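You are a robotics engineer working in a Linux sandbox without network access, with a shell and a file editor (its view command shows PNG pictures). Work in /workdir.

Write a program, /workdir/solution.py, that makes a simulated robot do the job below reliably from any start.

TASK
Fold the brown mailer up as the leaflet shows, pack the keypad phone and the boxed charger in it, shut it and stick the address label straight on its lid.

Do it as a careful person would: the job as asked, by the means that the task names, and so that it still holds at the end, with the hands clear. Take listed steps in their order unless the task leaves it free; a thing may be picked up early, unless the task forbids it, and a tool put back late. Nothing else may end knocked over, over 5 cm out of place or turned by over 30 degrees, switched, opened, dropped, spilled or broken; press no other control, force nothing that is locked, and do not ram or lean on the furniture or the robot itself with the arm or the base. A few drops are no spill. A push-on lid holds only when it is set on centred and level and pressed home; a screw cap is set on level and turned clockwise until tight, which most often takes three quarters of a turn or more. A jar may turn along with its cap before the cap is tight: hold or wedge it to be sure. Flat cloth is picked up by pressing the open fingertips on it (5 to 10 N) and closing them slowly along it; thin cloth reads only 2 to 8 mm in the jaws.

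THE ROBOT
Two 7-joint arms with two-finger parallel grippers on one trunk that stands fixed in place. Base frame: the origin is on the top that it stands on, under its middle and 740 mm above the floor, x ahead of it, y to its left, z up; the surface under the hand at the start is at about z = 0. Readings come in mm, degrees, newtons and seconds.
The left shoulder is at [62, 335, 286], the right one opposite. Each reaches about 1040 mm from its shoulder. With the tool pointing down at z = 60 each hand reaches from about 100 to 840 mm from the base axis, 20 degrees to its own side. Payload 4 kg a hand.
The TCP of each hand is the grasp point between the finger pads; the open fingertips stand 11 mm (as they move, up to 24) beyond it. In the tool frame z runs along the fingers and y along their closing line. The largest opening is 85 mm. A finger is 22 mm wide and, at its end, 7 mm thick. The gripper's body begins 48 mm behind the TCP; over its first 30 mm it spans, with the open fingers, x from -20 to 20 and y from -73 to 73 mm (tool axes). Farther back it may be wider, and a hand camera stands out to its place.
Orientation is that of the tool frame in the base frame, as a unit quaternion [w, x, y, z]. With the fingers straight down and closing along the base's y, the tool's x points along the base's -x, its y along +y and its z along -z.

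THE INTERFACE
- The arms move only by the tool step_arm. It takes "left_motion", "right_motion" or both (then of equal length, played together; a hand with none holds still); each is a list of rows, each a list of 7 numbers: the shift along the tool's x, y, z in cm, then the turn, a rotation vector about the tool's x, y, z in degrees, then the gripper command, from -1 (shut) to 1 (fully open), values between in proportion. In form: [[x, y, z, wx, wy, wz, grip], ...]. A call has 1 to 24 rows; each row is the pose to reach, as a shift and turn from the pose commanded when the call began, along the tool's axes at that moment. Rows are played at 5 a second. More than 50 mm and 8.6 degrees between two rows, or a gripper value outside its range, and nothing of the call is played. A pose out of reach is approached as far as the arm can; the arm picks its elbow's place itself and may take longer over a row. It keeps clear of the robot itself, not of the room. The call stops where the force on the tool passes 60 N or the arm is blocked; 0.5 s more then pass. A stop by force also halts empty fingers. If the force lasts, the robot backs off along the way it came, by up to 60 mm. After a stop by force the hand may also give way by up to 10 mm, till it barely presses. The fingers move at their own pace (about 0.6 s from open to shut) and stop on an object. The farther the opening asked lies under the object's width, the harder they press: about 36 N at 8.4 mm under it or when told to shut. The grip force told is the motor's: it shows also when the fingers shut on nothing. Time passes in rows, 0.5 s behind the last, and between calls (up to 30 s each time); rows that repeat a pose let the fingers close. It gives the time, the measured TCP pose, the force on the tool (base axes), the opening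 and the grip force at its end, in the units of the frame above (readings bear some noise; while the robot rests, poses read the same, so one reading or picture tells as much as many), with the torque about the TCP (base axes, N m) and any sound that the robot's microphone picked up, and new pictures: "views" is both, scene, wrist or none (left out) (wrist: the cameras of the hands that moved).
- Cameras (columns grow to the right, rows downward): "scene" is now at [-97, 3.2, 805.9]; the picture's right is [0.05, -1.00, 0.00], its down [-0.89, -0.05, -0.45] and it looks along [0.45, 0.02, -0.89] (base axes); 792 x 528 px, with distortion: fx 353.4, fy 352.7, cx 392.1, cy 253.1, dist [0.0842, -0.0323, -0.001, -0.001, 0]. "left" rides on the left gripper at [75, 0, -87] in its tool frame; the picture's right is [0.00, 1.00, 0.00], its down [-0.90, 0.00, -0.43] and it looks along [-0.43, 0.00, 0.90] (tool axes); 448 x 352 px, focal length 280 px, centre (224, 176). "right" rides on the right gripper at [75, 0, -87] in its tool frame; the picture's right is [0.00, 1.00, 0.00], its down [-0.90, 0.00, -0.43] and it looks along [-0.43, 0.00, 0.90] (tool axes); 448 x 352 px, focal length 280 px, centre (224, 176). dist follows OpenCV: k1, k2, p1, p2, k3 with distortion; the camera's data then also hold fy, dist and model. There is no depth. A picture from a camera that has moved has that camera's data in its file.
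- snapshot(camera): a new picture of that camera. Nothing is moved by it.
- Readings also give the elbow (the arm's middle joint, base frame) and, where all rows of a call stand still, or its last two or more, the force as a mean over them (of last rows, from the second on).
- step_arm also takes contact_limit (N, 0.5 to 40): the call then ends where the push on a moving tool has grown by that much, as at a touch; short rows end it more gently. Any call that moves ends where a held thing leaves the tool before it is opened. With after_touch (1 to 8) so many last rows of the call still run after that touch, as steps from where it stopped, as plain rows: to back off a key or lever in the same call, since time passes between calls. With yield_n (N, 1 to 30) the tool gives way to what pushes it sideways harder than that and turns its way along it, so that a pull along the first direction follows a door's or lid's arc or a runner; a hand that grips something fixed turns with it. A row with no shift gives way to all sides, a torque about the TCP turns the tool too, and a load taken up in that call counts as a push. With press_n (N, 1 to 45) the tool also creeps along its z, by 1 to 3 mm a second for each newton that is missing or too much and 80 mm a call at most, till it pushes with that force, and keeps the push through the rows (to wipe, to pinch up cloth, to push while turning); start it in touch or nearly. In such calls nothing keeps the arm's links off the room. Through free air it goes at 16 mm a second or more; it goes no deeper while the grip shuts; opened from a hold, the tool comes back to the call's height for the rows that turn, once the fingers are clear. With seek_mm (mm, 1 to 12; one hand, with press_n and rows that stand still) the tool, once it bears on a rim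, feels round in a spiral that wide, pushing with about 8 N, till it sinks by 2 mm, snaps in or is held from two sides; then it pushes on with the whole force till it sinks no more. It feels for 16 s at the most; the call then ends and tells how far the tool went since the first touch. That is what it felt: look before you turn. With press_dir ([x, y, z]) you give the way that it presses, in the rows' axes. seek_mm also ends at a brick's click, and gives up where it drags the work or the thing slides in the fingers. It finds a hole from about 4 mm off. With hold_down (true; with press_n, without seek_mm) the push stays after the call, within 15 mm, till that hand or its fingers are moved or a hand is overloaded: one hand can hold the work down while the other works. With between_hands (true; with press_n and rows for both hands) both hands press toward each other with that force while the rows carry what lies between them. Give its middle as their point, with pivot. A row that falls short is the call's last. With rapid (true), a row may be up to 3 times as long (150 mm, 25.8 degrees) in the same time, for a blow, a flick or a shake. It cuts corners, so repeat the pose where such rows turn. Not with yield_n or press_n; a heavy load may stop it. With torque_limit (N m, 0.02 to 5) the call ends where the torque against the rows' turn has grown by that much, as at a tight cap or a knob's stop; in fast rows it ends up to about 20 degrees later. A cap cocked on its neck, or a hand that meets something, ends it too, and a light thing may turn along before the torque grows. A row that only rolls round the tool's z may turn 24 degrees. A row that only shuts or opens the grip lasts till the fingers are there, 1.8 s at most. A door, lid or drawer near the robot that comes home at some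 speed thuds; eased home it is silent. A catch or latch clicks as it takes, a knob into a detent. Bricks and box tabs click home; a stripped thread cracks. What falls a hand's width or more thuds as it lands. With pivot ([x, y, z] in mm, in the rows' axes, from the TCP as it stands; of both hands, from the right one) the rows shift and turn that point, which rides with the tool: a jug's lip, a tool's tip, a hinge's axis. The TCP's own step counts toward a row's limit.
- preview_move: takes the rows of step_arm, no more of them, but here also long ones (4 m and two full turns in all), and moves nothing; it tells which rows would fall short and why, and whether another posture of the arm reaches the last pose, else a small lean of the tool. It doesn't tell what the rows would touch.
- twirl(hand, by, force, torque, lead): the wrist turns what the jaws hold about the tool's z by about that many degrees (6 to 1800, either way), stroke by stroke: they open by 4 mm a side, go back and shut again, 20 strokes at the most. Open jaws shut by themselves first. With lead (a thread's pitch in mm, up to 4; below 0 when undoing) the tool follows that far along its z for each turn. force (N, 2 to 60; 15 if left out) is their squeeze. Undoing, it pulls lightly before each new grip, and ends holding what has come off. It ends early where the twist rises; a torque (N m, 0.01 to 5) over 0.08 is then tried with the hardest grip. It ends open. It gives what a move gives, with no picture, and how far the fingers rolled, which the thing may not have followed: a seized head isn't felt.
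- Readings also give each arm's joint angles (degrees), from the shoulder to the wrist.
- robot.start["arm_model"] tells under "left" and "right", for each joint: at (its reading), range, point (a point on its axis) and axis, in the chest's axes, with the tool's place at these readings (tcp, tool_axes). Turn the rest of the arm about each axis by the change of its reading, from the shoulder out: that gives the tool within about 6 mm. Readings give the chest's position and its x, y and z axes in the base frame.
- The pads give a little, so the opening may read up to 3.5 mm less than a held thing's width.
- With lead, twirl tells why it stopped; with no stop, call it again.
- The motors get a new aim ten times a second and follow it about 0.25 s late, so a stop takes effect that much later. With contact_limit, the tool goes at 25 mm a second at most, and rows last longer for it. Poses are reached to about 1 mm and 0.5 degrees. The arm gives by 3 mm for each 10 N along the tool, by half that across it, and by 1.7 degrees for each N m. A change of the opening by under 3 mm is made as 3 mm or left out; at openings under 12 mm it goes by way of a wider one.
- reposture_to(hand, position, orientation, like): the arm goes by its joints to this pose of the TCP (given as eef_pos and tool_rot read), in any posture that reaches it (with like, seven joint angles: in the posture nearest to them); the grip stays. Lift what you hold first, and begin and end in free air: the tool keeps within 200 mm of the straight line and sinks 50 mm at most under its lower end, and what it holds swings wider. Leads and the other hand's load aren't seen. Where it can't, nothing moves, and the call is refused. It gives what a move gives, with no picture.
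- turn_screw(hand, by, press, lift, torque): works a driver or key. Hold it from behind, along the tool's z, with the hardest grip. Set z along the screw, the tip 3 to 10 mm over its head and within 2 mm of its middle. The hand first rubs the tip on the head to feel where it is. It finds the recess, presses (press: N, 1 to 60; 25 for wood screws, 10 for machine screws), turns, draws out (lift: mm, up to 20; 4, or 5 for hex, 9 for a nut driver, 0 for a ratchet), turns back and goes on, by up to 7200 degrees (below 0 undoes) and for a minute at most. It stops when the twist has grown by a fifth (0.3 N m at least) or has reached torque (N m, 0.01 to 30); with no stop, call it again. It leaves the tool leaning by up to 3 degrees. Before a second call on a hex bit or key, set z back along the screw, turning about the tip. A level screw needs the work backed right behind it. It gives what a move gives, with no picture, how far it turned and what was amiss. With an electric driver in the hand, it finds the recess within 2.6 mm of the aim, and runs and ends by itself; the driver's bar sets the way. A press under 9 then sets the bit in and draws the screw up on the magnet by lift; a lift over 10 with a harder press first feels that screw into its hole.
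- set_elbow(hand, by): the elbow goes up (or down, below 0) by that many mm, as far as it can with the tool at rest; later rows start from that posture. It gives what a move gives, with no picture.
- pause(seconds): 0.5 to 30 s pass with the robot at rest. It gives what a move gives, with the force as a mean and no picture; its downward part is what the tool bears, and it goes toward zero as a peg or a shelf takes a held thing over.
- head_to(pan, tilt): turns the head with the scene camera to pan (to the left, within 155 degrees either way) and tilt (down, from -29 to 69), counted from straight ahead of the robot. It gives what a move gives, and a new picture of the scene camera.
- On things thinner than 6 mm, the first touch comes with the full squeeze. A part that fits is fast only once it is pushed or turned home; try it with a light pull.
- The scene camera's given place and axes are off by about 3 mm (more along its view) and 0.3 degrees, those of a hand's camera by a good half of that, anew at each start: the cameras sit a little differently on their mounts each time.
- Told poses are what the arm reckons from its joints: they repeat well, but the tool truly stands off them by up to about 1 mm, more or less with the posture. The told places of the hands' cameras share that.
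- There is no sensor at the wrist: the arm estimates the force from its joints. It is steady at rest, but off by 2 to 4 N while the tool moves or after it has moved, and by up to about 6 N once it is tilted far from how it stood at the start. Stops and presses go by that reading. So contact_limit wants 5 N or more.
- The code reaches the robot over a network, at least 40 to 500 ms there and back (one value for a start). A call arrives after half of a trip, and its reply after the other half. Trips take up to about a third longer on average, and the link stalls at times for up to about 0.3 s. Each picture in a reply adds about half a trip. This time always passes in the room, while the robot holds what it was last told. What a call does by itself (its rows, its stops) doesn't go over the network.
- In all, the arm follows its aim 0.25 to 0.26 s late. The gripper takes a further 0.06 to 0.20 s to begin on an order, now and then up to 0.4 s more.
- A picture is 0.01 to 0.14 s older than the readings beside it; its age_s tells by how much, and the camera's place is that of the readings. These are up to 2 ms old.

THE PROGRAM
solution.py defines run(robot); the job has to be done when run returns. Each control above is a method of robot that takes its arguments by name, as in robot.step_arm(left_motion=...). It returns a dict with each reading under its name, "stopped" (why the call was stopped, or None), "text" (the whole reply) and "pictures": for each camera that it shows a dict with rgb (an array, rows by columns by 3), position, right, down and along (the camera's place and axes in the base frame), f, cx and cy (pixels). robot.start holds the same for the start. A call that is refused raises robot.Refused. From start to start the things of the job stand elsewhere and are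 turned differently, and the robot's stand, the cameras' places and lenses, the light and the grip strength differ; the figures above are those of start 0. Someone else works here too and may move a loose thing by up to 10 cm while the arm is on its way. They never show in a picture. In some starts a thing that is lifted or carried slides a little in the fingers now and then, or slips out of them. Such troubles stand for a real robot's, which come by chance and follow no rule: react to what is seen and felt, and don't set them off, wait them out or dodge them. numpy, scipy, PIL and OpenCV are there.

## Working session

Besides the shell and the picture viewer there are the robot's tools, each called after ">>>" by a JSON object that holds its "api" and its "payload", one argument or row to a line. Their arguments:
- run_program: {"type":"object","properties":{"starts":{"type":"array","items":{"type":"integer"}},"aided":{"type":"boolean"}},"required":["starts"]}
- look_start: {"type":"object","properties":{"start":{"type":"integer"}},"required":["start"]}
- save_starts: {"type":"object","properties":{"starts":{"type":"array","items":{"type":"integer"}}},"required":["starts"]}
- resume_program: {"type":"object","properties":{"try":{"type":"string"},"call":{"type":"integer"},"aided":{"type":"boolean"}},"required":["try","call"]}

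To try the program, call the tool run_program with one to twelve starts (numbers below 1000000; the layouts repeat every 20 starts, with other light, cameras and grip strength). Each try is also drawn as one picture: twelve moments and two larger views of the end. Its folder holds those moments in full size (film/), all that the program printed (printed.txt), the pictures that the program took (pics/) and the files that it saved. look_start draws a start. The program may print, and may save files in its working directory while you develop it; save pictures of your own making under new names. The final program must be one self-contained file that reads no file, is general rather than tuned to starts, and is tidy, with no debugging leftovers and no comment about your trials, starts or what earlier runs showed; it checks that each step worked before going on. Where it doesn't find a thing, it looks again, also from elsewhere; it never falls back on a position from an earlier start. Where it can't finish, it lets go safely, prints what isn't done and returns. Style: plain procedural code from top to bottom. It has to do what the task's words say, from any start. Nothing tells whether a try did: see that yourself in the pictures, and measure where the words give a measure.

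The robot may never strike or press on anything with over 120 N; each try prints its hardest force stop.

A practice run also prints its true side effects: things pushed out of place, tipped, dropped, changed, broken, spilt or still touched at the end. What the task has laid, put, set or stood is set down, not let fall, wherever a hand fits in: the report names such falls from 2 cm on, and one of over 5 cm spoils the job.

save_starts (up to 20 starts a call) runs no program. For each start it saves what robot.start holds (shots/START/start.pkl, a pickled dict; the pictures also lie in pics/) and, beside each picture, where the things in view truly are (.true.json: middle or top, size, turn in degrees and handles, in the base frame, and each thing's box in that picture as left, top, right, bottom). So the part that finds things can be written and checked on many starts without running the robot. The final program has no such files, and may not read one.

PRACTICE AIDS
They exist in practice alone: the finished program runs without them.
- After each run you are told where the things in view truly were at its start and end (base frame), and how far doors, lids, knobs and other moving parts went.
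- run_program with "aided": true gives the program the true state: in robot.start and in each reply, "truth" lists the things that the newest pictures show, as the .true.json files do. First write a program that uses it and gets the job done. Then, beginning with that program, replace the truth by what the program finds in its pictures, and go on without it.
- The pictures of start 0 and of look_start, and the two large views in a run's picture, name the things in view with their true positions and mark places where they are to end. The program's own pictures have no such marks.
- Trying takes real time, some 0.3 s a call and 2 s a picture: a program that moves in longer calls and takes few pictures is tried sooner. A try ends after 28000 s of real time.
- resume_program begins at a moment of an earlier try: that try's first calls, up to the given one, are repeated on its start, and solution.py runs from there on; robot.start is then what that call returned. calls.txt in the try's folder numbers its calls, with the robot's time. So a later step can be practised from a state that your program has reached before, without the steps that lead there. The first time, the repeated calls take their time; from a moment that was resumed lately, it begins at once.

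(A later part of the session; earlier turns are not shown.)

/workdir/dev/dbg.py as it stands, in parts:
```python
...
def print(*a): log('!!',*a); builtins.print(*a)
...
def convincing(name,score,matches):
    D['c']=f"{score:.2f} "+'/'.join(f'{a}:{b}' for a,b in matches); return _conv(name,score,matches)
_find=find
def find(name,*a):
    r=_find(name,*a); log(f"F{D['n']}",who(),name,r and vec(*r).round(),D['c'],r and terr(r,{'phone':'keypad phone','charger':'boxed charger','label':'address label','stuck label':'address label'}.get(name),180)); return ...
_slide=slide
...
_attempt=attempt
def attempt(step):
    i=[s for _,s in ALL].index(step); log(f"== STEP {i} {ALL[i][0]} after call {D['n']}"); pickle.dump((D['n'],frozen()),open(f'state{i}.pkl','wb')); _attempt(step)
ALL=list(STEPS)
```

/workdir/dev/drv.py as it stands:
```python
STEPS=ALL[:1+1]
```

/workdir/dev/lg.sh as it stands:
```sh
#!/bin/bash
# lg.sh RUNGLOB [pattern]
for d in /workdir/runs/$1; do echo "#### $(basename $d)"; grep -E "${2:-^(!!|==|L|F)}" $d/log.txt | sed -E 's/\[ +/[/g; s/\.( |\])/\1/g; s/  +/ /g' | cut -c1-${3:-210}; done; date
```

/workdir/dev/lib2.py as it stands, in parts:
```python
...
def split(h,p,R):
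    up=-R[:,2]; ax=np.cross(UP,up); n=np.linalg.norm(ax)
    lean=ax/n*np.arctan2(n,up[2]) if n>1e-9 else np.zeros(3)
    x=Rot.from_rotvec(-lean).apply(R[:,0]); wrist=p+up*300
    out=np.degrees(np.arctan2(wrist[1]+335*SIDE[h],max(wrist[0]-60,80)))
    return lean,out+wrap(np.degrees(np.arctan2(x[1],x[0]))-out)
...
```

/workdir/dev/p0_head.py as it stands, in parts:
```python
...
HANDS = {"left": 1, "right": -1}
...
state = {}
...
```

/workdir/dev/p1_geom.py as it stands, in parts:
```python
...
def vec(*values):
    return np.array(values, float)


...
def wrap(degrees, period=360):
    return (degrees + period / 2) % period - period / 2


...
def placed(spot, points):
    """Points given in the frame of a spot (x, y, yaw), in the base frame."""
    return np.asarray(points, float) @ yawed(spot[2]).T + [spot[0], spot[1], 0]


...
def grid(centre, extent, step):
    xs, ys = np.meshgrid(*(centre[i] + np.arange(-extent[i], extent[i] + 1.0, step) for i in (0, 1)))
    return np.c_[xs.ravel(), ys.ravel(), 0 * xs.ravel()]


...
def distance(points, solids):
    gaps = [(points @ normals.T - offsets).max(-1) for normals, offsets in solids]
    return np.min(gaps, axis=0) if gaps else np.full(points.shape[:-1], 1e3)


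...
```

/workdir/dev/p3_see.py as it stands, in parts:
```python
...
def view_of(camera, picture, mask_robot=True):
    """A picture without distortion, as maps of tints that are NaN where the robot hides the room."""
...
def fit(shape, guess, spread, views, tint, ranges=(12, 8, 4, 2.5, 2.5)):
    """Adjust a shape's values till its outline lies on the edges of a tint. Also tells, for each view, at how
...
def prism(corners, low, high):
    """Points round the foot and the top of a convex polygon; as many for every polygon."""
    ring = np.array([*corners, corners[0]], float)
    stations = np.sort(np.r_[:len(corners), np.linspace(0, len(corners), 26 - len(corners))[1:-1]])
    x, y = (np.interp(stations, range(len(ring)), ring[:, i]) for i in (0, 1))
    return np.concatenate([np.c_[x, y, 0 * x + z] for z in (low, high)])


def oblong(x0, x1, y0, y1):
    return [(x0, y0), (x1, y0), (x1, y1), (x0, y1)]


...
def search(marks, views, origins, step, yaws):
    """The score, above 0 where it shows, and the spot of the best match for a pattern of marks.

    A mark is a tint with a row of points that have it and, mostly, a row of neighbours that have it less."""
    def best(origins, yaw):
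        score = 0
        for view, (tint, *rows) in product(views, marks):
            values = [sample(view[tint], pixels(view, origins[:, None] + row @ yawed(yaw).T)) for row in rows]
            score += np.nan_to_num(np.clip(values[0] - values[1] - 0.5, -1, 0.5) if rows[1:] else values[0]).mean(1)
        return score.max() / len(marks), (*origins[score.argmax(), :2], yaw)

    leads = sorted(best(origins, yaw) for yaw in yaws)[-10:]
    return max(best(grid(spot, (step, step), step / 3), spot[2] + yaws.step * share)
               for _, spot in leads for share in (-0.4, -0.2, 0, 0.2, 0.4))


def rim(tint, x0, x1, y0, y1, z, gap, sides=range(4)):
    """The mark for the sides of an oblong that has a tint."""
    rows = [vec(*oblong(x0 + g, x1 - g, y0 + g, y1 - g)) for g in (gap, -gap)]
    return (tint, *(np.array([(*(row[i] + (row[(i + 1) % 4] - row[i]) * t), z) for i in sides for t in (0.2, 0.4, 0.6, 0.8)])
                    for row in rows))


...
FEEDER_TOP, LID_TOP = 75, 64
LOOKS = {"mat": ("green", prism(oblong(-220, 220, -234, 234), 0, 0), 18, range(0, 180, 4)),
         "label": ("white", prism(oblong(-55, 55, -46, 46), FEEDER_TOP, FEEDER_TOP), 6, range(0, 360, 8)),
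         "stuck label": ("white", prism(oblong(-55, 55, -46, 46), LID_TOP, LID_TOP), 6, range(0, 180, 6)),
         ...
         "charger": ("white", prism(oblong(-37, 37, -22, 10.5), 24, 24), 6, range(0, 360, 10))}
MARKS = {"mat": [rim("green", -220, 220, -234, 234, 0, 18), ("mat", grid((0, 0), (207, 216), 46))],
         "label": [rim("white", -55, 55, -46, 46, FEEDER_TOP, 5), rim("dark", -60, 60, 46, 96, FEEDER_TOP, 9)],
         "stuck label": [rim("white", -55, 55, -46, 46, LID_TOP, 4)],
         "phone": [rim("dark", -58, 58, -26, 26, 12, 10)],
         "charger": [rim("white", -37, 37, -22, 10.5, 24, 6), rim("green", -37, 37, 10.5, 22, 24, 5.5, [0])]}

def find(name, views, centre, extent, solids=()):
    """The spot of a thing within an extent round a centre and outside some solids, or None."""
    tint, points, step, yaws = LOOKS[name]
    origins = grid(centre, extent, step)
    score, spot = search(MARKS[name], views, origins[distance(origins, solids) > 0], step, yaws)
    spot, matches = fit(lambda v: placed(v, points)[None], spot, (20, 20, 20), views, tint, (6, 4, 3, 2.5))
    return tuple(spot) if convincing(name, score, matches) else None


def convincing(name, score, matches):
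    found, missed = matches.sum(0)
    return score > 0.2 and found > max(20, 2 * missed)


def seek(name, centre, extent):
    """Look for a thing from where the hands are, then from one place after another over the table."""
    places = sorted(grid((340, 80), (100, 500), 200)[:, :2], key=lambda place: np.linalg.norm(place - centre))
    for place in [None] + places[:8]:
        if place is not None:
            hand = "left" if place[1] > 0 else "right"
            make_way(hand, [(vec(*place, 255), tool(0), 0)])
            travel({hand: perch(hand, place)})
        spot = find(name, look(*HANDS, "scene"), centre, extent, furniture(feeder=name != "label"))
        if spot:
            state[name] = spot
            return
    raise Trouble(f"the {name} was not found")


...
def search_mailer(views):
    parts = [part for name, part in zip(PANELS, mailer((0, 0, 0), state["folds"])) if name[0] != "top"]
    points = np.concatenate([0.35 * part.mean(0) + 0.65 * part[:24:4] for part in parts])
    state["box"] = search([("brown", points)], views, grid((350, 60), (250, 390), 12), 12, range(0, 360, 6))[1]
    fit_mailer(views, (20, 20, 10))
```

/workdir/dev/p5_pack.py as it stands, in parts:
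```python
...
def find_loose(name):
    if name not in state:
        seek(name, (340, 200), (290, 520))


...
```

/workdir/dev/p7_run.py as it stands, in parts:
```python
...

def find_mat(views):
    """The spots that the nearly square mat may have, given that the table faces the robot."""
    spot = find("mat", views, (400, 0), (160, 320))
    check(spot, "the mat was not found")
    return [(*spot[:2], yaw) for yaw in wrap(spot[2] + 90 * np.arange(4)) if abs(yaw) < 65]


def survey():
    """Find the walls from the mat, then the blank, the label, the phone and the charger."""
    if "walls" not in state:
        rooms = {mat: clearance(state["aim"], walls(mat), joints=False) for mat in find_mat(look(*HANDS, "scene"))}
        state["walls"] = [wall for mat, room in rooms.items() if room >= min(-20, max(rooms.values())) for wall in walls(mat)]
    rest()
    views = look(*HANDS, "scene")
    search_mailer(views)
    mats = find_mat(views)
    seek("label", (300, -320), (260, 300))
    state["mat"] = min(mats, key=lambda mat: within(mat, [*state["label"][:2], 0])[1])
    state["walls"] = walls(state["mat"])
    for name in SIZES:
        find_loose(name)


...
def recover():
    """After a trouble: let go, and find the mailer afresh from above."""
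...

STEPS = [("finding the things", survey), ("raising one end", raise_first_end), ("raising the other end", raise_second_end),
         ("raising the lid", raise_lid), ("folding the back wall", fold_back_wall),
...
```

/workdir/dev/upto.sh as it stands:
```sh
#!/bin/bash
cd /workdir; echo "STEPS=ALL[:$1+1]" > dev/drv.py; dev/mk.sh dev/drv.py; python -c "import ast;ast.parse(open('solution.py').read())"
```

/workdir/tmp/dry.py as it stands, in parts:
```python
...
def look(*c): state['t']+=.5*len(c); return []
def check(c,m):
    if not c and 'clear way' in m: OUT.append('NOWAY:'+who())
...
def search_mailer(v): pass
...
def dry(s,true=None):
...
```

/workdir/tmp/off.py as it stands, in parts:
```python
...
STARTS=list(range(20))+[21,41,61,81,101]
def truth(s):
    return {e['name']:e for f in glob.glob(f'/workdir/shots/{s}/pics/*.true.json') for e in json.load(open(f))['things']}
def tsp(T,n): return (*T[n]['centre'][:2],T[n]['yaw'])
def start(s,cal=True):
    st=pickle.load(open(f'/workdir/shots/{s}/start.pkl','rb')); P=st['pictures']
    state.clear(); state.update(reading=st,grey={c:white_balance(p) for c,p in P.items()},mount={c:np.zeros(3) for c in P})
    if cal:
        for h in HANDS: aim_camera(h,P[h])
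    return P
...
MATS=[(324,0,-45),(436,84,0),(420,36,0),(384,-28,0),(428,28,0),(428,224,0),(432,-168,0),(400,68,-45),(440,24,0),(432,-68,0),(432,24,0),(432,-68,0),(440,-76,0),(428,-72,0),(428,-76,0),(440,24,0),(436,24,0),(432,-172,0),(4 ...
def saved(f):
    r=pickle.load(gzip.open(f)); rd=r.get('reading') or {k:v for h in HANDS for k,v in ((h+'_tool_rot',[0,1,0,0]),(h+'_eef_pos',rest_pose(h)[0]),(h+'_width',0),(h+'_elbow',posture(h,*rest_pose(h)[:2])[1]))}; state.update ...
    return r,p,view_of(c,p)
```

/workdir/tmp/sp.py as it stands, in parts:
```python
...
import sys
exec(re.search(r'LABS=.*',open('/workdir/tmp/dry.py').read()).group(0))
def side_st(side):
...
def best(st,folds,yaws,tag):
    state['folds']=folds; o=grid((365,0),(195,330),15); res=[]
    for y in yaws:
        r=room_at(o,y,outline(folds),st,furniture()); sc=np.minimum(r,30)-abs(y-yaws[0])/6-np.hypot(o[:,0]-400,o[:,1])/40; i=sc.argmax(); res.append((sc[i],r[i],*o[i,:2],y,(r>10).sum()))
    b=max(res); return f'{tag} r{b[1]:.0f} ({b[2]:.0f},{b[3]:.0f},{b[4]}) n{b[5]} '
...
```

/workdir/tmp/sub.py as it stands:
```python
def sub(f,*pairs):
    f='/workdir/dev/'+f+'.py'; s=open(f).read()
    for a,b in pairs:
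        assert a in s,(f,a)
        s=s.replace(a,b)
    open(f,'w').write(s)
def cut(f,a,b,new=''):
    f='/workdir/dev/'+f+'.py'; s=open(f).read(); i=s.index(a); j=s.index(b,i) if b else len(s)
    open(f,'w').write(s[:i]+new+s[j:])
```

```bash
cd /workdir && dev/lg.sh '049_*' '^(!!|F)' 170; ls runs/049_start120 | head -40
```

```text
#### 049_start120
F3 find_mat mat [325 -1 135] 0.85 31:13/99:29/83:63
F9 find_mat mat None 0.69 15:55/2:68/37:109 None
!! Trying again: the mat was not found
F12 find_mat mat None 0.70 15:55/0:66/46:101 None
!! Trying again: the mat was not found
F15 find_mat mat None 0.69 15:56/5:61/49:96 None
!! Trying again: the mat was not found
F18 find_mat mat None 0.69 15:55/2:67/39:108 None
!! Trying again: the mat was not found
F21 find_mat mat None 0.69 15:54/2:69/35:112 None
!! Stopped: the mat was not found Not done: finding the things, raising one end.
#### 049_start121
F3 find_mat mat None 0.84 42:27/54:37/58:45 None
!! Trying again: the mat was not found
F6 find_mat mat None 0.84 41:27/52:39/59:45 None
!! Trying again: the mat was not found
F9 find_mat mat None 0.84 41:27/52:39/58:45 None
!! Trying again: the mat was not found
F12 find_mat mat None 0.84 42:26/53:38/58:45 None
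!! Trying again: the mat was not found
F15 find_mat mat None 0.84 41:27/52:39/59:45 None
!! Stopped: the mat was not found Not done: finding the things, raising one end.
#### 049_start122
F3 find_mat mat [430 30 -0] 0.77 54:30/79:14/93:35
F9 find_mat mat [433 32 0] 0.48 57:19/45:33/93:30
F12 seek label [438 -310 297] 0.45 0:0/71:0/25:0 err[0.5 2.2 1 ]
F15 seek phone [130 213 48] 0.49 0:0/0:0/25:1 err[-4.8 6.3 -5.6]
F18 seek charger [271 343 21] 1.00 32:0/0:0/16:0 err[-1.5 2.2 1.4]
!! Not done: the label is on the lid, but not straight within its edges.
#### 049_start123
F3 find_mat mat None 0.40 34:42/52:38/110:30 None
!! Trying again: the mat was not found
F6 find_mat mat None 0.40 34:42/52:38/110:30 None
!! Trying again: the mat was not found
F9 find_mat mat None 0.40 32:44/52:38/110:30 None
!! Trying again: the mat was not found
F12 find_mat mat None 0.40 34:42/52:38/110:30 None
!! Trying again: the mat was not found
F15 find_mat mat None 0.40 34:42/52:38/110:30 None
!! Stopped: the mat was not found Not done: finding the things, raising one end.
#### 049_start125
F3 find_mat mat [429 229 -0] 0.49 50:12/59:16/78:23
F9 find_mat mat [434 229 -0] 0.42 117:17/35:24/87:17
F12 seek label [240 -132 306] 0.55 0:0/37:0/39:0 err[0.3 -1.3 0.2]
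F15 seek phone None 0.22 0:15/0:0/0:0 None
F19 seek phone None 0.23 5:20/0:0/4:10 None
F23 seek phone None 0.22 0:0/0:6/9:8 None
F27 seek phone [174 576 146] 0.47 41:4/0:0/0:0 err[6.8 -4.7 0 ]
F30 seek charger None 0.35 22:22/0:0/7:8 None
F34 seek charger None 0.30 0:0/0:0/9:0 None
F38 seek charger None 0.58 13:8/0:0/8:6 None
F42 seek charger None 0.37 22:20/0:0/7:8 None
F46 seek charger None 0.46 8:14/0:0/4:3 None
F50 seek charger None 0.52 0:0/15:25/13:5 None
F54 seek charger None 0.46 8:13/0:0/3:3 None
F58 seek charger None 0.37 0:0/15:21/4:11 None
F62 seek charger [376 646 318] 0.50 32:0/0:0/0:0 err[1.3 -0.7 -0.1]
!! Not done: the label is on the lid, but not straight within its edges.
#### 049_start126
F3 find_mat mat [429 -169 0] 0.75 63:35/60:6/99:52
F9 find_mat mat [433 -170 -0] 0.56 49:18/81:26/84:51
F12 seek label None 0.18 0:0/19:6/1:8 None
F16 seek label [192 -515 271] 0.44 0:0/74:0/1:0 err[-0.2 0.3 0.3]
F19 seek phone [177 28 -5] 0.77 32:0/0:0/31:0 err[2.8 1.7 0.2]
F22 seek charger [371 64 330] 1.00 38:0/0:0/19:0 err[1.6 1.3 0.3]
!! Not done: the label is on the lid, but not straight within its edges.
#### 049_start127
F3 find_mat mat None 0.90 3:29/93:41/81:34 None
!! Trying again: the mat was not found
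F6 find_mat mat [398 69 135] 0.90 20:13/90:43/80:35
F12 find_mat mat None 0.83 29:68/54:37/39:91 None
!! Trying again: the mat was not found
F16 find_mat mat None 0.89 42:38/52:41/55:78 None
!! Trying again: the mat was not found
F19 find_mat mat None 0.88 43:37/52:41/55:78 None
!! Trying again: the mat was not found
F22 find_mat mat None 0.88 2:80/24:65/33:100 None
!! Stopped: the mat was not found Not done: finding the things, raising one end.
#### 049_start130
F3 find_mat mat None 0.82 15:49/32:60/90:50 None
!! Trying again: the mat was not found
F6 find_mat mat None 0.82 15:48/30:62/88:52 None
!! Trying again: the mat was not found
F9 find_mat mat None 0.83 16:47/31:60/93:47 None
!! Trying again: the mat was not found
F12 find_mat mat None 0.82 13:52/47:44/76:64 None
!! Trying again: the mat was not found
F15 find_mat mat None 0.82 15:48/30:62/87:53 None
!! Stopped: the mat was not found Not done: finding the things, raising one end.
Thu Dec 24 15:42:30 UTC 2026
calls.txt
film
film.png
log.txt
look001.pkl
look002.pkl
look003.pkl
look007.pkl
look008.pkl
look009.pkl
look010.pkl
look011.pkl
look012.pkl
look013.pkl
look014.pkl
look015.pkl
look016.pkl
look017.pkl
look018.pkl
look019.pkl
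look020.pkl
look021.pkl
pics
printed.txt
solution.py
state0.pkl
```

```bash
cd /workdir && python - <<'E'
exec(open('/workdir/tmp/sub.py').read())
sub('p3_see',
('''LOOKS = {"mat": ("green", prism(oblong(-220, 220, -234, 234), 0, 0), 18, range(0, 180, 4)),
         "label"''','''LOOKS = {"label"'''),
('''MARKS = {"mat": [rim("green", -220, 220, -234, 234, 0, 18), ("mat", grid((0, 0), (207, 216), 46))],
         "label"''','''MARKS = {"label"'''),
('''def find(name, views''','''def find_mat(views):
    """The spots that the nearly square mat may have, given that the table faces the robot."""
    marks = [rim("green", -227, 227, -227, 227, 0, 22), ("mat", grid((0, 0), (207, 207), 46))]
    score, spot = search(marks, views, grid((400, 0), (160, 320), 18), 18, range(0, 90, 4))
    check(score > 0.25, "the mat was not found")
    corners = prism(oblong(-220, 220, -234, 234), 0, 0)
    return [tuple(fit(lambda v: placed(v, corners)[None], (*spot[:2], yaw), (20, 20, 20), views, "green", (24, 16, 10, 6, 4))[0])
            for yaw in wrap(spot[2] + 90 * np.arange(4)) if abs(yaw) < 65]


def find(name, views'''))
cut('p7_run','def find_mat','def survey')
E
cat > tmp/t1.py <<'E'
exec(open('/workdir/tmp/off.py').read())
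_s=search
def search(*a):
    r=_s(*a); global SC; SC=r[0]; return r
import sys
for s in STARTS:
    P=start(s); V=[view_of(c,P[c]) for c in ('left','right','scene')]
    t=time.time(); m=find_mat(V); M=MATS[s%20]
    print(s,f'{SC:.2f}',[(vec(*x)-M).round(0) for x in m],f'{time.time()-t:.1f}s')
for d in sorted(glob.glob('/workdir/runs/049_*')):
    s=int(d.split('start')[1]); fs=sorted(glob.glob(d+'/look*.pkl'))
    for k in (0,3,6):
        if k+3>len(fs): continue
        V=[saved(f)[2] for f in fs[k:k+3]]
        m=find_mat(V); print(s,k,f'{SC:.2f}',[(vec(*x)-MATS[s%20]).round(0) for x in m])
E
python tmp/t1.py
```

```text
0 0.70 [array([ 1., 20., 90.]), array([1., 0., 0.])] 0.4s
1 0.77 [array([-6., -3.,  0.])] 0.4s
2 0.64 [array([ 8., -6.,  0.])] 0.5s
3 0.46 [array([-3.,  8., -0.])] 0.5s
4 0.95 [array([3., 2., 0.])] 0.5s
5 0.48 [array([ 5.,  6., -0.])] 0.4s
6 0.69 [array([-2., -2.,  0.])] 0.5s
7 0.91 [array([-3., 22., 90.]), array([-3.,  3.,  0.])] 0.5s
8 0.59 [array([-9.,  6.,  0.])] 0.5s
9 0.65 [array([-1., -2.,  0.])] 0.5s
10 0.78 [array([-2.,  5.,  0.])] 0.5s
11 0.85 [array([-3., -0., -0.])] 0.5s
12 0.91 [array([-12.,   6.,  -0.])] 0.5s
13 0.84 [array([ 2.,  2., -0.])] 0.6s
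14 0.91 [array([ 1.,  7., -0.])] 0.5s
15 0.46 [array([-10.,   6.,  -0.])] 0.5s
16 0.38 [array([-5.,  6., -0.])] 0.5s
17 0.56 [array([-1.,  2.,  0.])] 0.5s
18 0.58 [array([ 3.,  5., -0.])] 0.5s
19 0.94 [array([-11.,   6.,   0.])] 0.5s
21 0.93 [array([-9., -3., -0.])] 0.5s
41 0.85 [array([-5., -4., -0.])] 0.5s
61 0.89 [array([-5., -5., -0.])] 0.5s
81 0.83 [array([-6., -3., -0.])] 0.5s
101 0.69 [array([-10.,  -5.,  -0.])] 0.5s
120 0 0.84 [array([ 1., 18., 90.]), array([ 1., -1.,  0.])]
120 3 0.71 [array([-16.,  -0.,  90.]), array([ 1., -1.,  0.])]
120 6 0.71 [array([-16.,  -0.,  90.]), array([ 1., -1.,  0.])]
121 0 0.83 [array([-5., -4., -0.])]
121 3 0.83 [array([-5., -4., -0.])]
121 6 0.83 [array([-5., -4., -0.])]
122 0 0.65 [array([10., -6.,  0.])]
122 3 0.39 [array([13., -5.,  0.])]
122 6 0.41 [array([13., -5., -0.])]
123 0 0.37 [array([-3.,  8., -0.])]
123 3 0.37 [array([-3.,  8., -0.])]
123 6 0.37 [array([-3.,  8., -0.])]
125 0 0.46 [array([ 1.,  5., -0.])]
125 3 0.41 [array([ 6.,  5., -0.])]
125 6 0.42 [array([ 6.,  5., -0.])]
126 0 0.68 [array([-3., -1.,  0.])]
126 3 0.51 [array([ 3., -1., -0.])]
126 6 0.54 [array([ 3., -1., -0.])]
127 0 0.90 [array([-2., 21., 90.]), array([-2.,  1., -0.])]
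127 3 0.90 [array([-3., 21., 90.]), array([-2.,  1.,  0.])]
127 6 0.83 [array([-22.,   2.,  90.]), array([-2.,  2., -0.])]
130 0 0.74 [array([-0.,  7.,  0.])]
130 3 0.73 [array([-0.,  7.,  0.])]
130 6 0.73 [array([-0.,  7.,  0.])]
```

```bash
cd /workdir && sed -i 's/check(score > 0.25, "the mat was not found")/check(score > 0.2, "the mat was not found")/' dev/p3_see.py && cat > tmp/t2.py <<'E'
exec(open('/workdir/tmp/off.py').read())
for s in range(20):
    T=truth(s)
    print(s,MATS[s][:2],*[f"{n.split()[-1]}:{vec(*tsp(T,n)).round() if n in T else None}" for n in ('brown mailer','keypad phone','boxed charger','address label')])
E
python tmp/t2.py; sed -n 1,60p tmp/dry.py
```

```text
0 (324, 0) mailer:[ 214.  145. -125.] phone:[ 553.  226. -118.] charger:[ 470.  371. -157.] label:[ 132. -198. -117.]
1 (436, 84) mailer:[349.  45. 157.] phone:[338. 489.   8.] charger:[409. 345.  83.] label:[ 433. -237.  -90.]
2 (420, 36) mailer:[ 334.   13. -115.] phone:[ 135.  207. -126.] charger:[273. 341.  20.] label:[ 438. -312.  -63.]
3 (384, -28) mailer:[355. -53. -69.] phone:[299. 298. -37.] charger:[102. 131. -97.] label:[ 252. -378.  -67.]
4 (428, 28) mailer:[258.  10. -80.] phone:[281. 338.  35.] charger:[425. 373.  54.] label:[ 351. -319.  -78.]
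5 (428, 224) mailer:[344. 218. -84.] phone:[167. 581. 146.] charger:[375. 647. -42.] label:[ 240. -131.  -54.]
6 (432, -168) mailer:[ 347. -177. -128.] phone:[174.  26. 175.] charger:[369.  63. -30.] label:[ 191. -515.  -89.]
7 (400, 68) mailer:[287. 155.   9.] phone:[501. 317.  97.] charger:[543. 492. 147.] label:[ 158. -158. -157.]
8 (440, 24) mailer:[434.  13.  87.] phone:[169. 229.  85.] charger:[396. 405. 147.] label:[ 288. -317.  -65.]
9 (432, -68) mailer:[289. -53.   6.] phone:[ 301.  284. -151.] charger:[430. 212.  46.] label:[ 436. -305. -102.]
10 (432, 24) mailer:[242.  54. -56.] phone:[284. 304.   1.] charger:[424. 341.  26.] label:[ 202. -310.  -57.]
11 (432, -68) mailer:[255. -46. 162.] phone:[199. 303. -58.] charger:[375. 196. 139.] label:[ 432. -353.  -67.]
12 (440, -76) mailer:[ 241.   40. -173.] phone:[362. 196.   0.] charger:[ 270.  282. -172.] label:[ 435. -404.  -99.]
13 (428, -72) mailer:[ 331.   20. -179.] phone:[299. 226. 157.] charger:[455. 311. -82.] label:[ 395. -414.  -92.]
14 (428, -76) mailer:[274. -85. -14.] phone:[ 138.  167. -103.] charger:[465. 278.  69.] label:[ 422. -349.  -77.]
15 (440, 24) mailer:[488.  41.  98.] phone:[457. 451. 151.] charger:[ 266.  268. -125.] label:[ 249. -249.  -86.]
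16 (436, 24) mailer:[ 400.   33. -102.] phone:[ 161.  197. -154.] charger:[180. 412.  -1.] label:[ 179. -230. -118.]
17 (432, -172) mailer:[ 397. -177. -111.] phone:[154. 209.  18.] charger:[118.  -7.  63.] label:[ 352. -510.  -68.]
18 (428, -76) mailer:[441. -66. 104.] phone:[205. 146. 143.] charger:[422. 321. 157.] label:[ 240. -404.  -70.]
19 (440, 124) mailer:[315. 219.  65.] phone:[247. 473.   1.] charger:[ 424.  512. -100.] label:[ 203. -204. -124.]
exec(open('/workdir/tmp/off.py').read())
import sys,inspect,builtins
LABS=[(132,-198,-117),(433,-237,-90),(438,-312,-63),(252,-378,-67),(351,-319,-78),(240,-131,-54),(191,-515,-89),(158,-158,-157),(288,-317,-65),(436,-305,-102),(202,-310,-57),(432,-353,-67),(435,-404,-99),(395,-414,-92),(422,-349,-77),(249,-249,-86),(179,-230,-118),(352,-510,-68),(240,-404,-70),(203,-204,-124)]
LOW={'call','move','fly','swing','cross','fly_if_apart','travel','pause','<lambda>','<genexpr>','who','account','approach','make_way','pinch'}
def who():
    f=sys._getframe(); tr=''
    while f.f_code.co_name in LOW:
        if f.f_code.co_name=='travel': tr='>'
        f=f.f_back
    return tr+f.f_code.co_name
W={}; OUT=[]
class Rd(dict):
    def __getitem__(o,k):
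        h,what=k.split('_',1)
        if what=='elbow': return posture(h,*aim(h)[:2])[1]
        if what=='force': return [0,0,35]
        if what=='width': return max(aim(h)[2],3)+(7 if state['load'] in SIZES else 0)
def account(poses):
    ps={h:stacked(poses[h]) if h in poses else aim(h) for h in HANDS}
    w=who(); sol=furniture(feeder='peel_label' not in w)
    for h in poses:
        c,r,m=body(h,ps[h]); parts={'j':m.min(),**{'WLPpbbF'[-len(sol)-(len(sol)<7):][i] if len(state['walls'])==3 else 'w':(distance(c,[s])-r).min() for i,s in enumerate(sol)},'h':clearance(ps,[],only='x').min()}
        k=min(parts,key=parts.get); key=(w,h[0]+k)
        W[key]=min(W.get(key,99),parts[k])
def call(control,**k):
    if control=='step_arm':
        poses={}
        for h in HANDS:
            if h+'_motion' in k:
                p,R,_=aim(h); poses[h]=[(p+R@vec(*r[:3])*10,R@Rotation.from_rotvec(np.radians(r[3:6])).as_matrix(),0) for r in k[h+'_motion']]; n=len(poses[h])
        account(poses); state['t']+=n*.2+.9
    elif control=='reposture_to':
        h=k['hand']; w,x,y,z=k['orientation']; b=(vec(*k['position']),Rotation.from_quat([x,y,z,w]).as_matrix(),0)
        account({h:list(zip(*pose_of(h,np.linspace(posture(h,*aim(h)[:2])[0],posture(h,*b[:2])[0],14)),[0]*14))}); state['t']+=4
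    elif control=='pause': state['t']+=k['seconds']
    return {'stopped':None,'text':''}
def measured(h): return aim(h)[:2]
def look(*c): state['t']+=.5*len(c); return []
def check(c,m):
    if not c and 'clear way' in m: OUT.append('NOWAY:'+who())
def fit_mailer(v,s=0): state['folds'].update(state['pending']); state['pending']={}
def search_mailer(v): pass
def find(name,views,centre,extent,solids=()):
    if name=='mat': return TRUE['mat']
    if name=='stuck label': return state['box']
    if name in SIZES and extent==(48,48): return (*placed(state['box'],[0,28 if name=='phone' else -20,0])[:2],state['box'][2])
    return TRUE[name]
def peel(*a,_p=peel): _p(*a); return True
def park(name,k,_p=park):
    _p(name,k); TRUE[name]=state[name]; OUT.append(f'park {name} {state["source"][0]} {vec(*state[name]).round()}')
def slide(g,*a,_p=slide): OUT.append(f'S{vec(*g).round().astype(int)}'); _p(g,*a)
def dry(s,true=None):
    global TRUE
    st=pickle.load(open(f'/workdir/shots/{s}/start.pkl','rb')); T=truth(s); W.clear(); OUT.clear(); t0=time.time()
    for f in glob.glob(f'/workdir/runs/0[0-9][0-9]_start{s}/look*.pkl'):
        for e in pickle.load(gzip.open(f)).get('truth') or []: T.setdefault(e['name'],e)
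    TRUE={'mat':MATS[s],'label':LABS[s]}
    for n,k in (('phone','keypad phone'),('charger','boxed charger')):
        if k not in T: OUT.append('?'+n)
        TRUE[n]=tsp(T,k) if k in T else (450,480+60*(n=='phone'),0)
```

```bash
cd /workdir && python - <<'E'
exec(open('/workdir/tmp/sub.py').read())
sub('p3_see',
('''"""The score, above 0 where it shows, and the spot of the best match for a pattern of marks.
''','''"""The best matches for a pattern of marks, each as its score (above 0 where it shows) and its spot.
'''),
('''    return max(best(grid(spot, (step, step), step / 3), spot[2] + yaws.step * share)
               for _, spot in leads for share in (-0.4, -0.2, 0, 0.2, 0.4))
''','''    return sorted((max(best(grid(spot, (step, step), step / 3), spot[2] + yaws.step * share)
                       for share in (-0.4, -0.2, 0, 0.2, 0.4)) for _, spot in leads), reverse=True)
'''),
('18, range(0, 90, 4))','18, range(0, 90, 4))[0]'),
('''    score, spot = search(MARKS[name], views, origins[distance(origins, solids) > 0], step, yaws)
    spot, matches = fit(lambda v: placed(v, points)[None], spot, (20, 20, 20), views, tint, (6, 4, 3, 2.5))
    return tuple(spot) if convincing(name, score, matches) else None
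''','''    for score, spot in search(MARKS[name], views, origins[distance(origins, solids) > 0], step, yaws)[:6]:
        spot, matches = fit(lambda v: placed(v, points)[None], spot, (20, 20, 20), views, tint, (6, 4, 3, 2.5))
        if convincing(name, score, matches):
            return tuple(spot)
    return None
'''),
('score > 0.2 and found > max(20, 2 * missed)','score > 0.2 and found > max(20, 3 * missed)'),
('''def seek(name, centre, extent):
    """Look for a thing from where the hands are, then from one place after another over the table."""
    places = sorted(grid((340, 80), (100, 500), 200)[:, :2], key=lambda place: np.linalg.norm(place - centre))
    for place in [None] + places[:8]:''','''def seek(name, likely):
    """Look for a thing from where the hands are, then from one place after another, the likeliest first."""
    places = sorted(grid((330, 80), (110, 500), 200)[:, :2], key=lambda place: np.linalg.norm(place - likely[:2]))
    for place in [None] + places[:8]:'''),
('''look(*HANDS, "scene"), centre, extent, furniture''','''look(*HANDS, "scene"), (340, 0.6 * likely[1]), (300, 520), furniture'''),
('12, range(0, 360, 6))[1]','12, range(0, 360, 6))[0][1]'))
sub('p5_pack',('seek(name, (340, 200), (290, 520))','seek(name, placed(state["mat"], [-140, 300, 0]))'))
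sub('p6_label',('seek("label", (300, -320), (260, 300))','seek("label", state["label"])'))
sub('p7_run',('seek("label", (300, -320), (260, 300))','seek("label", vec(*mats[0]) + [-130, -300, 0])'))
sub('dbg',('''D['c']=f"{score:.2f} "+'/'.join(f'{a}:{b}' for a,b in matches); return''','''D['c']=D.get('c','')[:44]+f" {score:.2f} "+'/'.join(f'{a}:{b}' for a,b in matches); return'''),
("    r=_find(name,*a);","    D['c']=''; r=_find(name,*a);"))
E
python - <<'E'
import re
s=open('/workdir/tmp/dry.py').read()
s=s.replace("def search_mailer(v): pass","def search_mailer(v): pass\ndef find_mat(v): return [TRUE['mat']]")
open('/workdir/tmp/dry.py','w').write(s)
E
sed -n 60,100p tmp/dry.py; python tmp/dry.py 5; cat dev/mk.sh
```

```text
        if k not in T: OUT.append('?'+n)
        TRUE[n]=tsp(T,k) if k in T else (450,480+60*(n=='phone'),0)
    TRUE.update(true or {})
    state.clear(); state.update(reading=Rd(),folds={},pending={},packed=[],load=None,clicks=0,t=0,box=tsp(T,'brown mailer'))
    state['aim']={h:(vec(*st[h+'_eef_pos']),Rotation.from_quat(np.roll(st[h+'_tool_rot'],-1)).as_matrix(),85) for h in HANDS}
    for name,step in STEPS: step()
    print(s,f"t{state['t']:.0f} cpu{time.time()-t0:.0f}",' '.join(OUT),'lay',*state['lay'],'|',' '.join(f'{w}:{k}{v:.0f}' for (w,k),v in W.items() if v<8),flush=True)
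if __name__=='__main__':
    for s in sys.argv[1:]: dry(int(s))
5 t688 cpu42 S[395  60   0] S[425 195  90] S[470   0  90] S[455 -45  90] S[485  15  90] lay right [1, 0, 60] 35 180 20 | 
#!/bin/bash
cd /workdir; cat dev/p[0-8]_*.py dev/dbg.py "$@" > solution.py; date
```

```bash
cd /workdir && python - <<'E'
exec(open('/workdir/tmp/sub.py').read())
sub('p7_run',('''def attempt(step):
    for tries_left in range(4, -1, -1):
        try:
            if tries_left < 4:
                recover()
            return step()
        except Trouble as trouble:
            if not tries_left:
                raise
''','''def attempt(step):
    for tried in range(TRIES):
        try:
            if tried:
                recover()
            return step()
        except Trouble as trouble:
            if tried == TRIES - 1:
                raise
'''),('''STEPS = [("finding''','''TRIES = 5
STEPS = [("finding'''))
E
echo 'TRIES=2' >> dev/dbg.py; dev/upto.sh 13
```

```text
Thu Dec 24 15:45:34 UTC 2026
```

>>> {"api": "run_program", "payload": {
  "starts": [140,141,142,143,144,145,146,147,148,149],
  "aided": true
}}

```text
start 140: the program ran to its end; ended at 135 s after 65 calls; force stops 0; side effects: none; picture: runs/050_start140/film.png
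truly, at the start (base frame, mm): brown mailer middle [214.0, 145.0, 2.0], turned -125.0 degrees; keypad phone middle [553.0, 226.0, 8.0], turned -118.0 degrees; brown mailer inside top [218.0, 143.0, 3.0], turned -125.0 degrees; boxed charger middle [470.0, 371.0, 12.0], turned -157.0 degrees; address label middle [132.0, -198.0, 75.0], turned -117.0 degrees; brown mailer lid middle [352.0, 47.0, 2.0], turned to -0.0 degrees (shut 90.0, open 0.0); brown mailer tuck flap middle [418.0, 0.0, 2.0], turned to -0.0 degrees (shut 90.0, open 0.0); brown mailer left lid wing middle [416.0, 136.0, 2.0], turned to 0.0 degrees (shut 90.0, open 0.0); brown mailer back wall middle [284.0, 95.0, 2.0], turned to -0.0 degrees (shut 90.0, open 0.0); brown mailer right lid wing middle [289.0, -43.0, 2.0], turned to 0.0 degrees (shut 90.0, open 0.0); brown mailer left back ear middle [352.0, 193.0, 2.0], turned to 0.0 degrees (shut 90.0, open 0.0); brown mailer right back ear middle [214.0, 0.0, 2.0], turned to 0.0 degrees (shut 90.0, open 0.0); brown mailer left outer wall middle [290.0, 251.0, 2.0], turned to -0.0 degrees (shut 90.0, open 0.0); brown mailer right outer wall middle [139.0, 39.0, 2.0], turned to -0.0 degrees (shut 90.0, open 0.0); brown mailer left wall top middle [310.0, 279.0, 2.0], turned to 0.0 degrees (shut 90.0, open 0.0); brown mailer left inner wall middle [330.0, 307.0, 2.0], turned to 0.0 degrees (shut 90.0, open 0.0)
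truly, at the end (base frame, mm): brown mailer middle [214.0, 145.0, 2.0], turned -126.0 degrees; keypad phone middle [553.0, 226.0, 8.0], turned -118.0 degrees; brown mailer inside top [217.0, 142.0, 3.0], turned -126.0 degrees; boxed charger middle [470.0, 371.0, 12.0], turned -157.0 degrees; address label middle [132.0, -198.0, 75.0], turned -117.0 degrees; brown mailer left lid wing middle [416.0, 136.0, 2.0], turned to 0.1 degrees (shut 90.0, open 0.0); leaflet middle [746.0, 123.0, 133.0], turned -135.0 degrees; brown mailer left back ear middle [351.0, 193.0, 2.0], turned to 0.0 degrees (shut 90.0, open 0.0); label feeder middle [165.0, -215.0, 38.0], turned -117.0 degrees; brown mailer tuck flap middle [397.0, 14.0, 29.0], turned to 82.3 degrees (shut 90.0, open 0.0); brown mailer left inner wall middle [330.0, 307.0, 2.0], turned to -0.0 degrees (shut 90.0, open 0.0); brown mailer left wall top middle [310.0, 279.0, 2.0], turned to -0.0 degrees (shut 90.0, open 0.0); brown mailer lid middle [352.0, 46.0, 2.0], turned to 0.0 degrees (shut 90.0, open 0.0); brown mailer left outer wall middle [289.0, 251.0, 2.0], turned to -0.0 degrees (shut 90.0, open 0.0); brown mailer right lid wing middle [288.0, -43.0, 2.0], turned to 0.5 degrees (shut 90.0, open 0.0); brown mailer back wall middle [284.0, 95.0, 2.0], turned to -0.0 degrees (shut 90.0, open 0.0)
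truly, parts that move: brown mailer lid turns from 90 (shut) to 0 (open) degrees: -0 at the start, -0 to 0.2 on the way, 0 at the end; brown mailer tuck flap turns from 90 (shut) to 0 (open) degrees: -0 at the start, -0 to 140.4 on the way, 82.3 at the end; brown mailer left lid wing turns from 90 (shut) to 0 (open) degrees: 0 at the start, 0 to 0.1 on the way, 0.1 at the end; brown mailer back wall turns from 90 (shut) to 0 (open) degrees: -0 at the start, -0 to -0 on the way, -0 at the end; brown mailer right lid wing turns from 90 (shut) to 0 (open) degrees: 0 at the start, 0 to 0.5 on the way, 0.5 at the end; brown mailer left back ear turns from 90 (shut) to 0 (open) degrees: 0 at the start, 0 to 0 on the way, 0 at the end; brown mailer right back ear turns from 90 (shut) to 0 (open) degrees: 0 at the start, 0 to 0.4 on the way, 0.4 at the end; brown mailer left outer wall turns from 90 (shut) to 0 (open) degrees: -0 at the start, -0 to -0 on the way, -0 at the end
Trying again: the phone is not where it was
Stopped: the phone is not where it was. Not done: raising the other end, raising the lid, folding the back wall, folding one side, folding the other side, placing the mailer, packing the phone, packing the charger, shutting the lid, laying the label, pressing the label, clearing the hands.

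start 141: the program ran to its end; ended at 489 s after 246 calls; force stops 3, the hardest at 65 N; side effects: none; picture: runs/050_start141/film.png
truly, at the start (base frame, mm): brown mailer middle [349.0, 45.0, 2.0], turned 157.0 degrees; keypad phone middle [338.0, 489.0, 8.0], turned 8.0 degrees; brown mailer inside top [347.0, 42.0, 3.0], turned 157.0 degrees; boxed charger middle [409.0, 345.0, 12.0], turned 83.0 degrees; address label middle [433.0, -237.0, 75.0], turned -90.0 degrees; brown mailer back wall middle [315.0, -33.0, 2.0], turned to -0.0 degrees (shut 90.0, open 0.0); brown mailer left outer wall middle [469.0, -6.0, 2.0], turned to -0.0 degrees (shut 90.0, open 0.0); brown mailer left back ear middle [425.0, -79.0, 2.0], turned to 0.0 degrees (shut 90.0, open 0.0); leaflet middle [641.0, 465.0, 133.0], turned -90.0 degrees; brown mailer front wall middle [382.0, 124.0, 2.0], turned to 0.0 degrees (shut 90.0, open 0.0); brown mailer left wall top middle [501.0, -19.0, 2.0], turned to 0.0 degrees (shut 90.0, open 0.0); brown mailer left front ear middle [491.0, 76.0, 2.0], turned to -0.0 degrees (shut 90.0, open 0.0); brown mailer lid middle [282.0, -110.0, 2.0], turned to -0.0 degrees (shut 90.0, open 0.0); brown mailer left lid wing middle [384.0, -154.0, 2.0], turned to 0.0 degrees (shut 90.0, open 0.0); brown mailer left inner wall middle [532.0, -33.0, 2.0], turned to 0.0 degrees (shut 90.0, open 0.0); brown mailer right back ear middle [207.0, 15.0, 2.0], turned to 0.0 degrees (shut 90.0, open 0.0)
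truly, at the end (base frame, mm): brown mailer middle [361.0, 212.0, 2.0], turned 110.0 degrees; keypad phone middle [338.0, 489.0, 8.0], turned 8.0 degrees; brown mailer inside top [357.0, 210.0, 3.0], turned 110.0 degrees; boxed charger middle [390.0, 580.0, 12.0], turned 90.0 degrees; address label middle [433.0, -237.0, 75.0], turned -90.0 degrees; brown mailer right front ear middle [375.0, 343.0, 31.0], turned to -0.4 degrees (shut 90.0, open 0.0); brown mailer front wall middle [416.0, 232.0, 32.0], turned to 82.0 degrees (shut 90.0, open 0.0); brown mailer left inner wall middle [402.0, 101.0, 70.0], turned to 65.9 degrees (shut 90.0, open 0.0); brown mailer left lid wing middle [324.0, 81.0, 114.0], turned to 0.3 degrees (shut 90.0, open 0.0); brown mailer tuck flap middle [300.0, 189.0, 174.0], turned to 84.2 degrees (shut 90.0, open 0.0); brown mailer left wall top middle [411.0, 77.0, 49.0], turned to 35.5 degrees (shut 90.0, open 0.0); brown mailer right lid wing middle [248.0, 288.0, 114.0], turned to 0.4 degrees (shut 90.0, open 0.0); brown mailer right outer wall middle [316.0, 334.0, 2.0], turned to 0.1 degrees (shut 90.0, open 0.0); brown mailer left front ear middle [426.0, 135.0, 35.0], turned to 91.5 degrees (shut 90.0, open 0.0); brown mailer lid middle [286.0, 184.0, 114.0], turned to 1.0 degrees (shut 90.0, open 0.0); brown mailer right back ear middle [262.0, 302.0, 31.0], turned to -0.6 degrees (shut 90.0, open 0.0)
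truly, parts that move: brown mailer back wall turns from 90 (shut) to 0 (open) degrees: -0 at the start, -0.2 to 140.3 on the way, 76.4 at the end; brown mailer left outer wall turns from 90 (shut) to 0 (open) degrees: -0 at the start, -0 to 90.4 on the way, 44.7 at the end; brown mailer left back ear turns from 90 (shut) to 0 (open) degrees: 0 at the start, -0.7 to 156.7 on the way, 89.1 at the end; brown mailer front wall turns from 90 (shut) to 0 (open) degrees: 0 at the start, 0 to 139.7 on the way, 82 at the end; brown mailer left wall top turns from 90 (shut) to 0 (open) degrees: 0 at the start, 0 to 63.6 on the way, 35.5 at the end; brown mailer left front ear turns from 90 (shut) to 0 (open) degrees: -0 at the start, -9.9 to 158.5 on the way, 91.5 at the end; brown mailer lid turns from 90 (shut) to 0 (open) degrees: -0 at the start, -0 to 9.6 on the way, 1 at the end; brown mailer left lid wing turns from 90 (shut) to 0 (open) degrees: 0 at the start, 0 to 0.9 on the way, 0.3 at the end
Trying again: the side wall's tabs did not click home
Stopped: the side wall's tabs did not click home. Not done: folding one side, folding the other side, placing the mailer, packing the phone, packing the charger, shutting the lid, laying the label, pressing the label, clearing the hands.

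start 142: the program ran to its end; ended at 398 s after 214 calls; force stops 0; side effects: none; picture: runs/050_start142/film.png
truly, at the start (base frame, mm): brown mailer middle [334.0, 13.0, 2.0], turned -115.0 degrees; keypad phone middle [135.0, 207.0, 8.0], turned -126.0 degrees; brown mailer inside top [337.0, 11.0, 3.0], turned -115.0 degrees; boxed charger middle [273.0, 341.0, 12.0], turned 20.0 degrees; address label middle [438.0, -312.0, 75.0], turned -63.0 degrees; brown mailer right lid wing middle [442.0, -158.0, 2.0], turned to 0.0 degrees (shut 90.0, open 0.0); brown mailer right back ear middle [361.0, -130.0, 2.0], turned to 0.0 degrees (shut 90.0, open 0.0); label feeder middle [471.0, -295.0, 38.0], turned -63.0 degrees; brown mailer lid middle [488.0, -57.0, 2.0], turned to -0.0 degrees (shut 90.0, open 0.0); brown mailer back wall middle [411.0, -22.0, 2.0], turned to -0.0 degrees (shut 90.0, open 0.0); brown mailer left inner wall middle [416.0, 194.0, 2.0], turned to 0.0 degrees (shut 90.0, open 0.0); brown mailer tuck flap middle [561.0, -91.0, 2.0], turned to -0.0 degrees (shut 90.0, open 0.0); brown mailer left wall top middle [402.0, 163.0, 2.0], turned to 0.0 degrees (shut 90.0, open 0.0); brown mailer left outer wall middle [388.0, 131.0, 2.0], turned to -0.0 degrees (shut 90.0, open 0.0); brown mailer right outer wall middle [280.0, -105.0, 2.0], turned to -0.0 degrees (shut 90.0, open 0.0); brown mailer left front ear middle [306.0, 156.0, 2.0], turned to -0.0 degrees (shut 90.0, open 0.0)
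truly, at the end (base frame, mm): brown mailer middle [305.0, 329.0, 2.0], turned 101.0 degrees; keypad phone middle [135.0, 207.0, 8.0], turned -126.0 degrees; brown mailer inside top [301.0, 329.0, 3.0], turned 101.0 degrees; boxed charger middle [190.0, -200.0, 12.0], turned 60.0 degrees; address label middle [438.0, -312.0, 75.0], turned -63.0 degrees; brown mailer tuck flap middle [246.0, 318.0, 174.0], turned to 83.8 degrees (shut 90.0, open 0.0); brown mailer lid middle [229.0, 315.0, 115.0], turned to -0.4 degrees (shut 90.0, open 0.0); brown mailer right lid wing middle [209.0, 424.0, 115.0], turned to -0.1 degrees (shut 90.0, open 0.0); brown mailer left lid wing middle [250.0, 207.0, 115.0], turned to 1.4 degrees (shut 90.0, open 0.0); brown mailer back wall middle [246.0, 318.0, 33.0], turned to 79.0 degrees (shut 90.0, open 0.0); brown mailer left inner wall middle [325.0, 219.0, 69.0], turned to 58.7 degrees (shut 90.0, open 0.0); brown mailer front wall middle [363.0, 340.0, 32.0], turned to 80.6 degrees (shut 90.0, open 0.0); brown mailer right back ear middle [224.0, 435.0, 31.0], turned to -0.5 degrees (shut 90.0, open 0.0); label feeder middle [471.0, -295.0, 38.0], turned -63.0 degrees; brown mailer right front ear middle [341.0, 457.0, 31.0], turned to -0.8 degrees (shut 90.0, open 0.0); brown mailer left back ear middle [286.0, 229.0, 36.0], turned to 87.9 degrees (shut 90.0, open 0.0)
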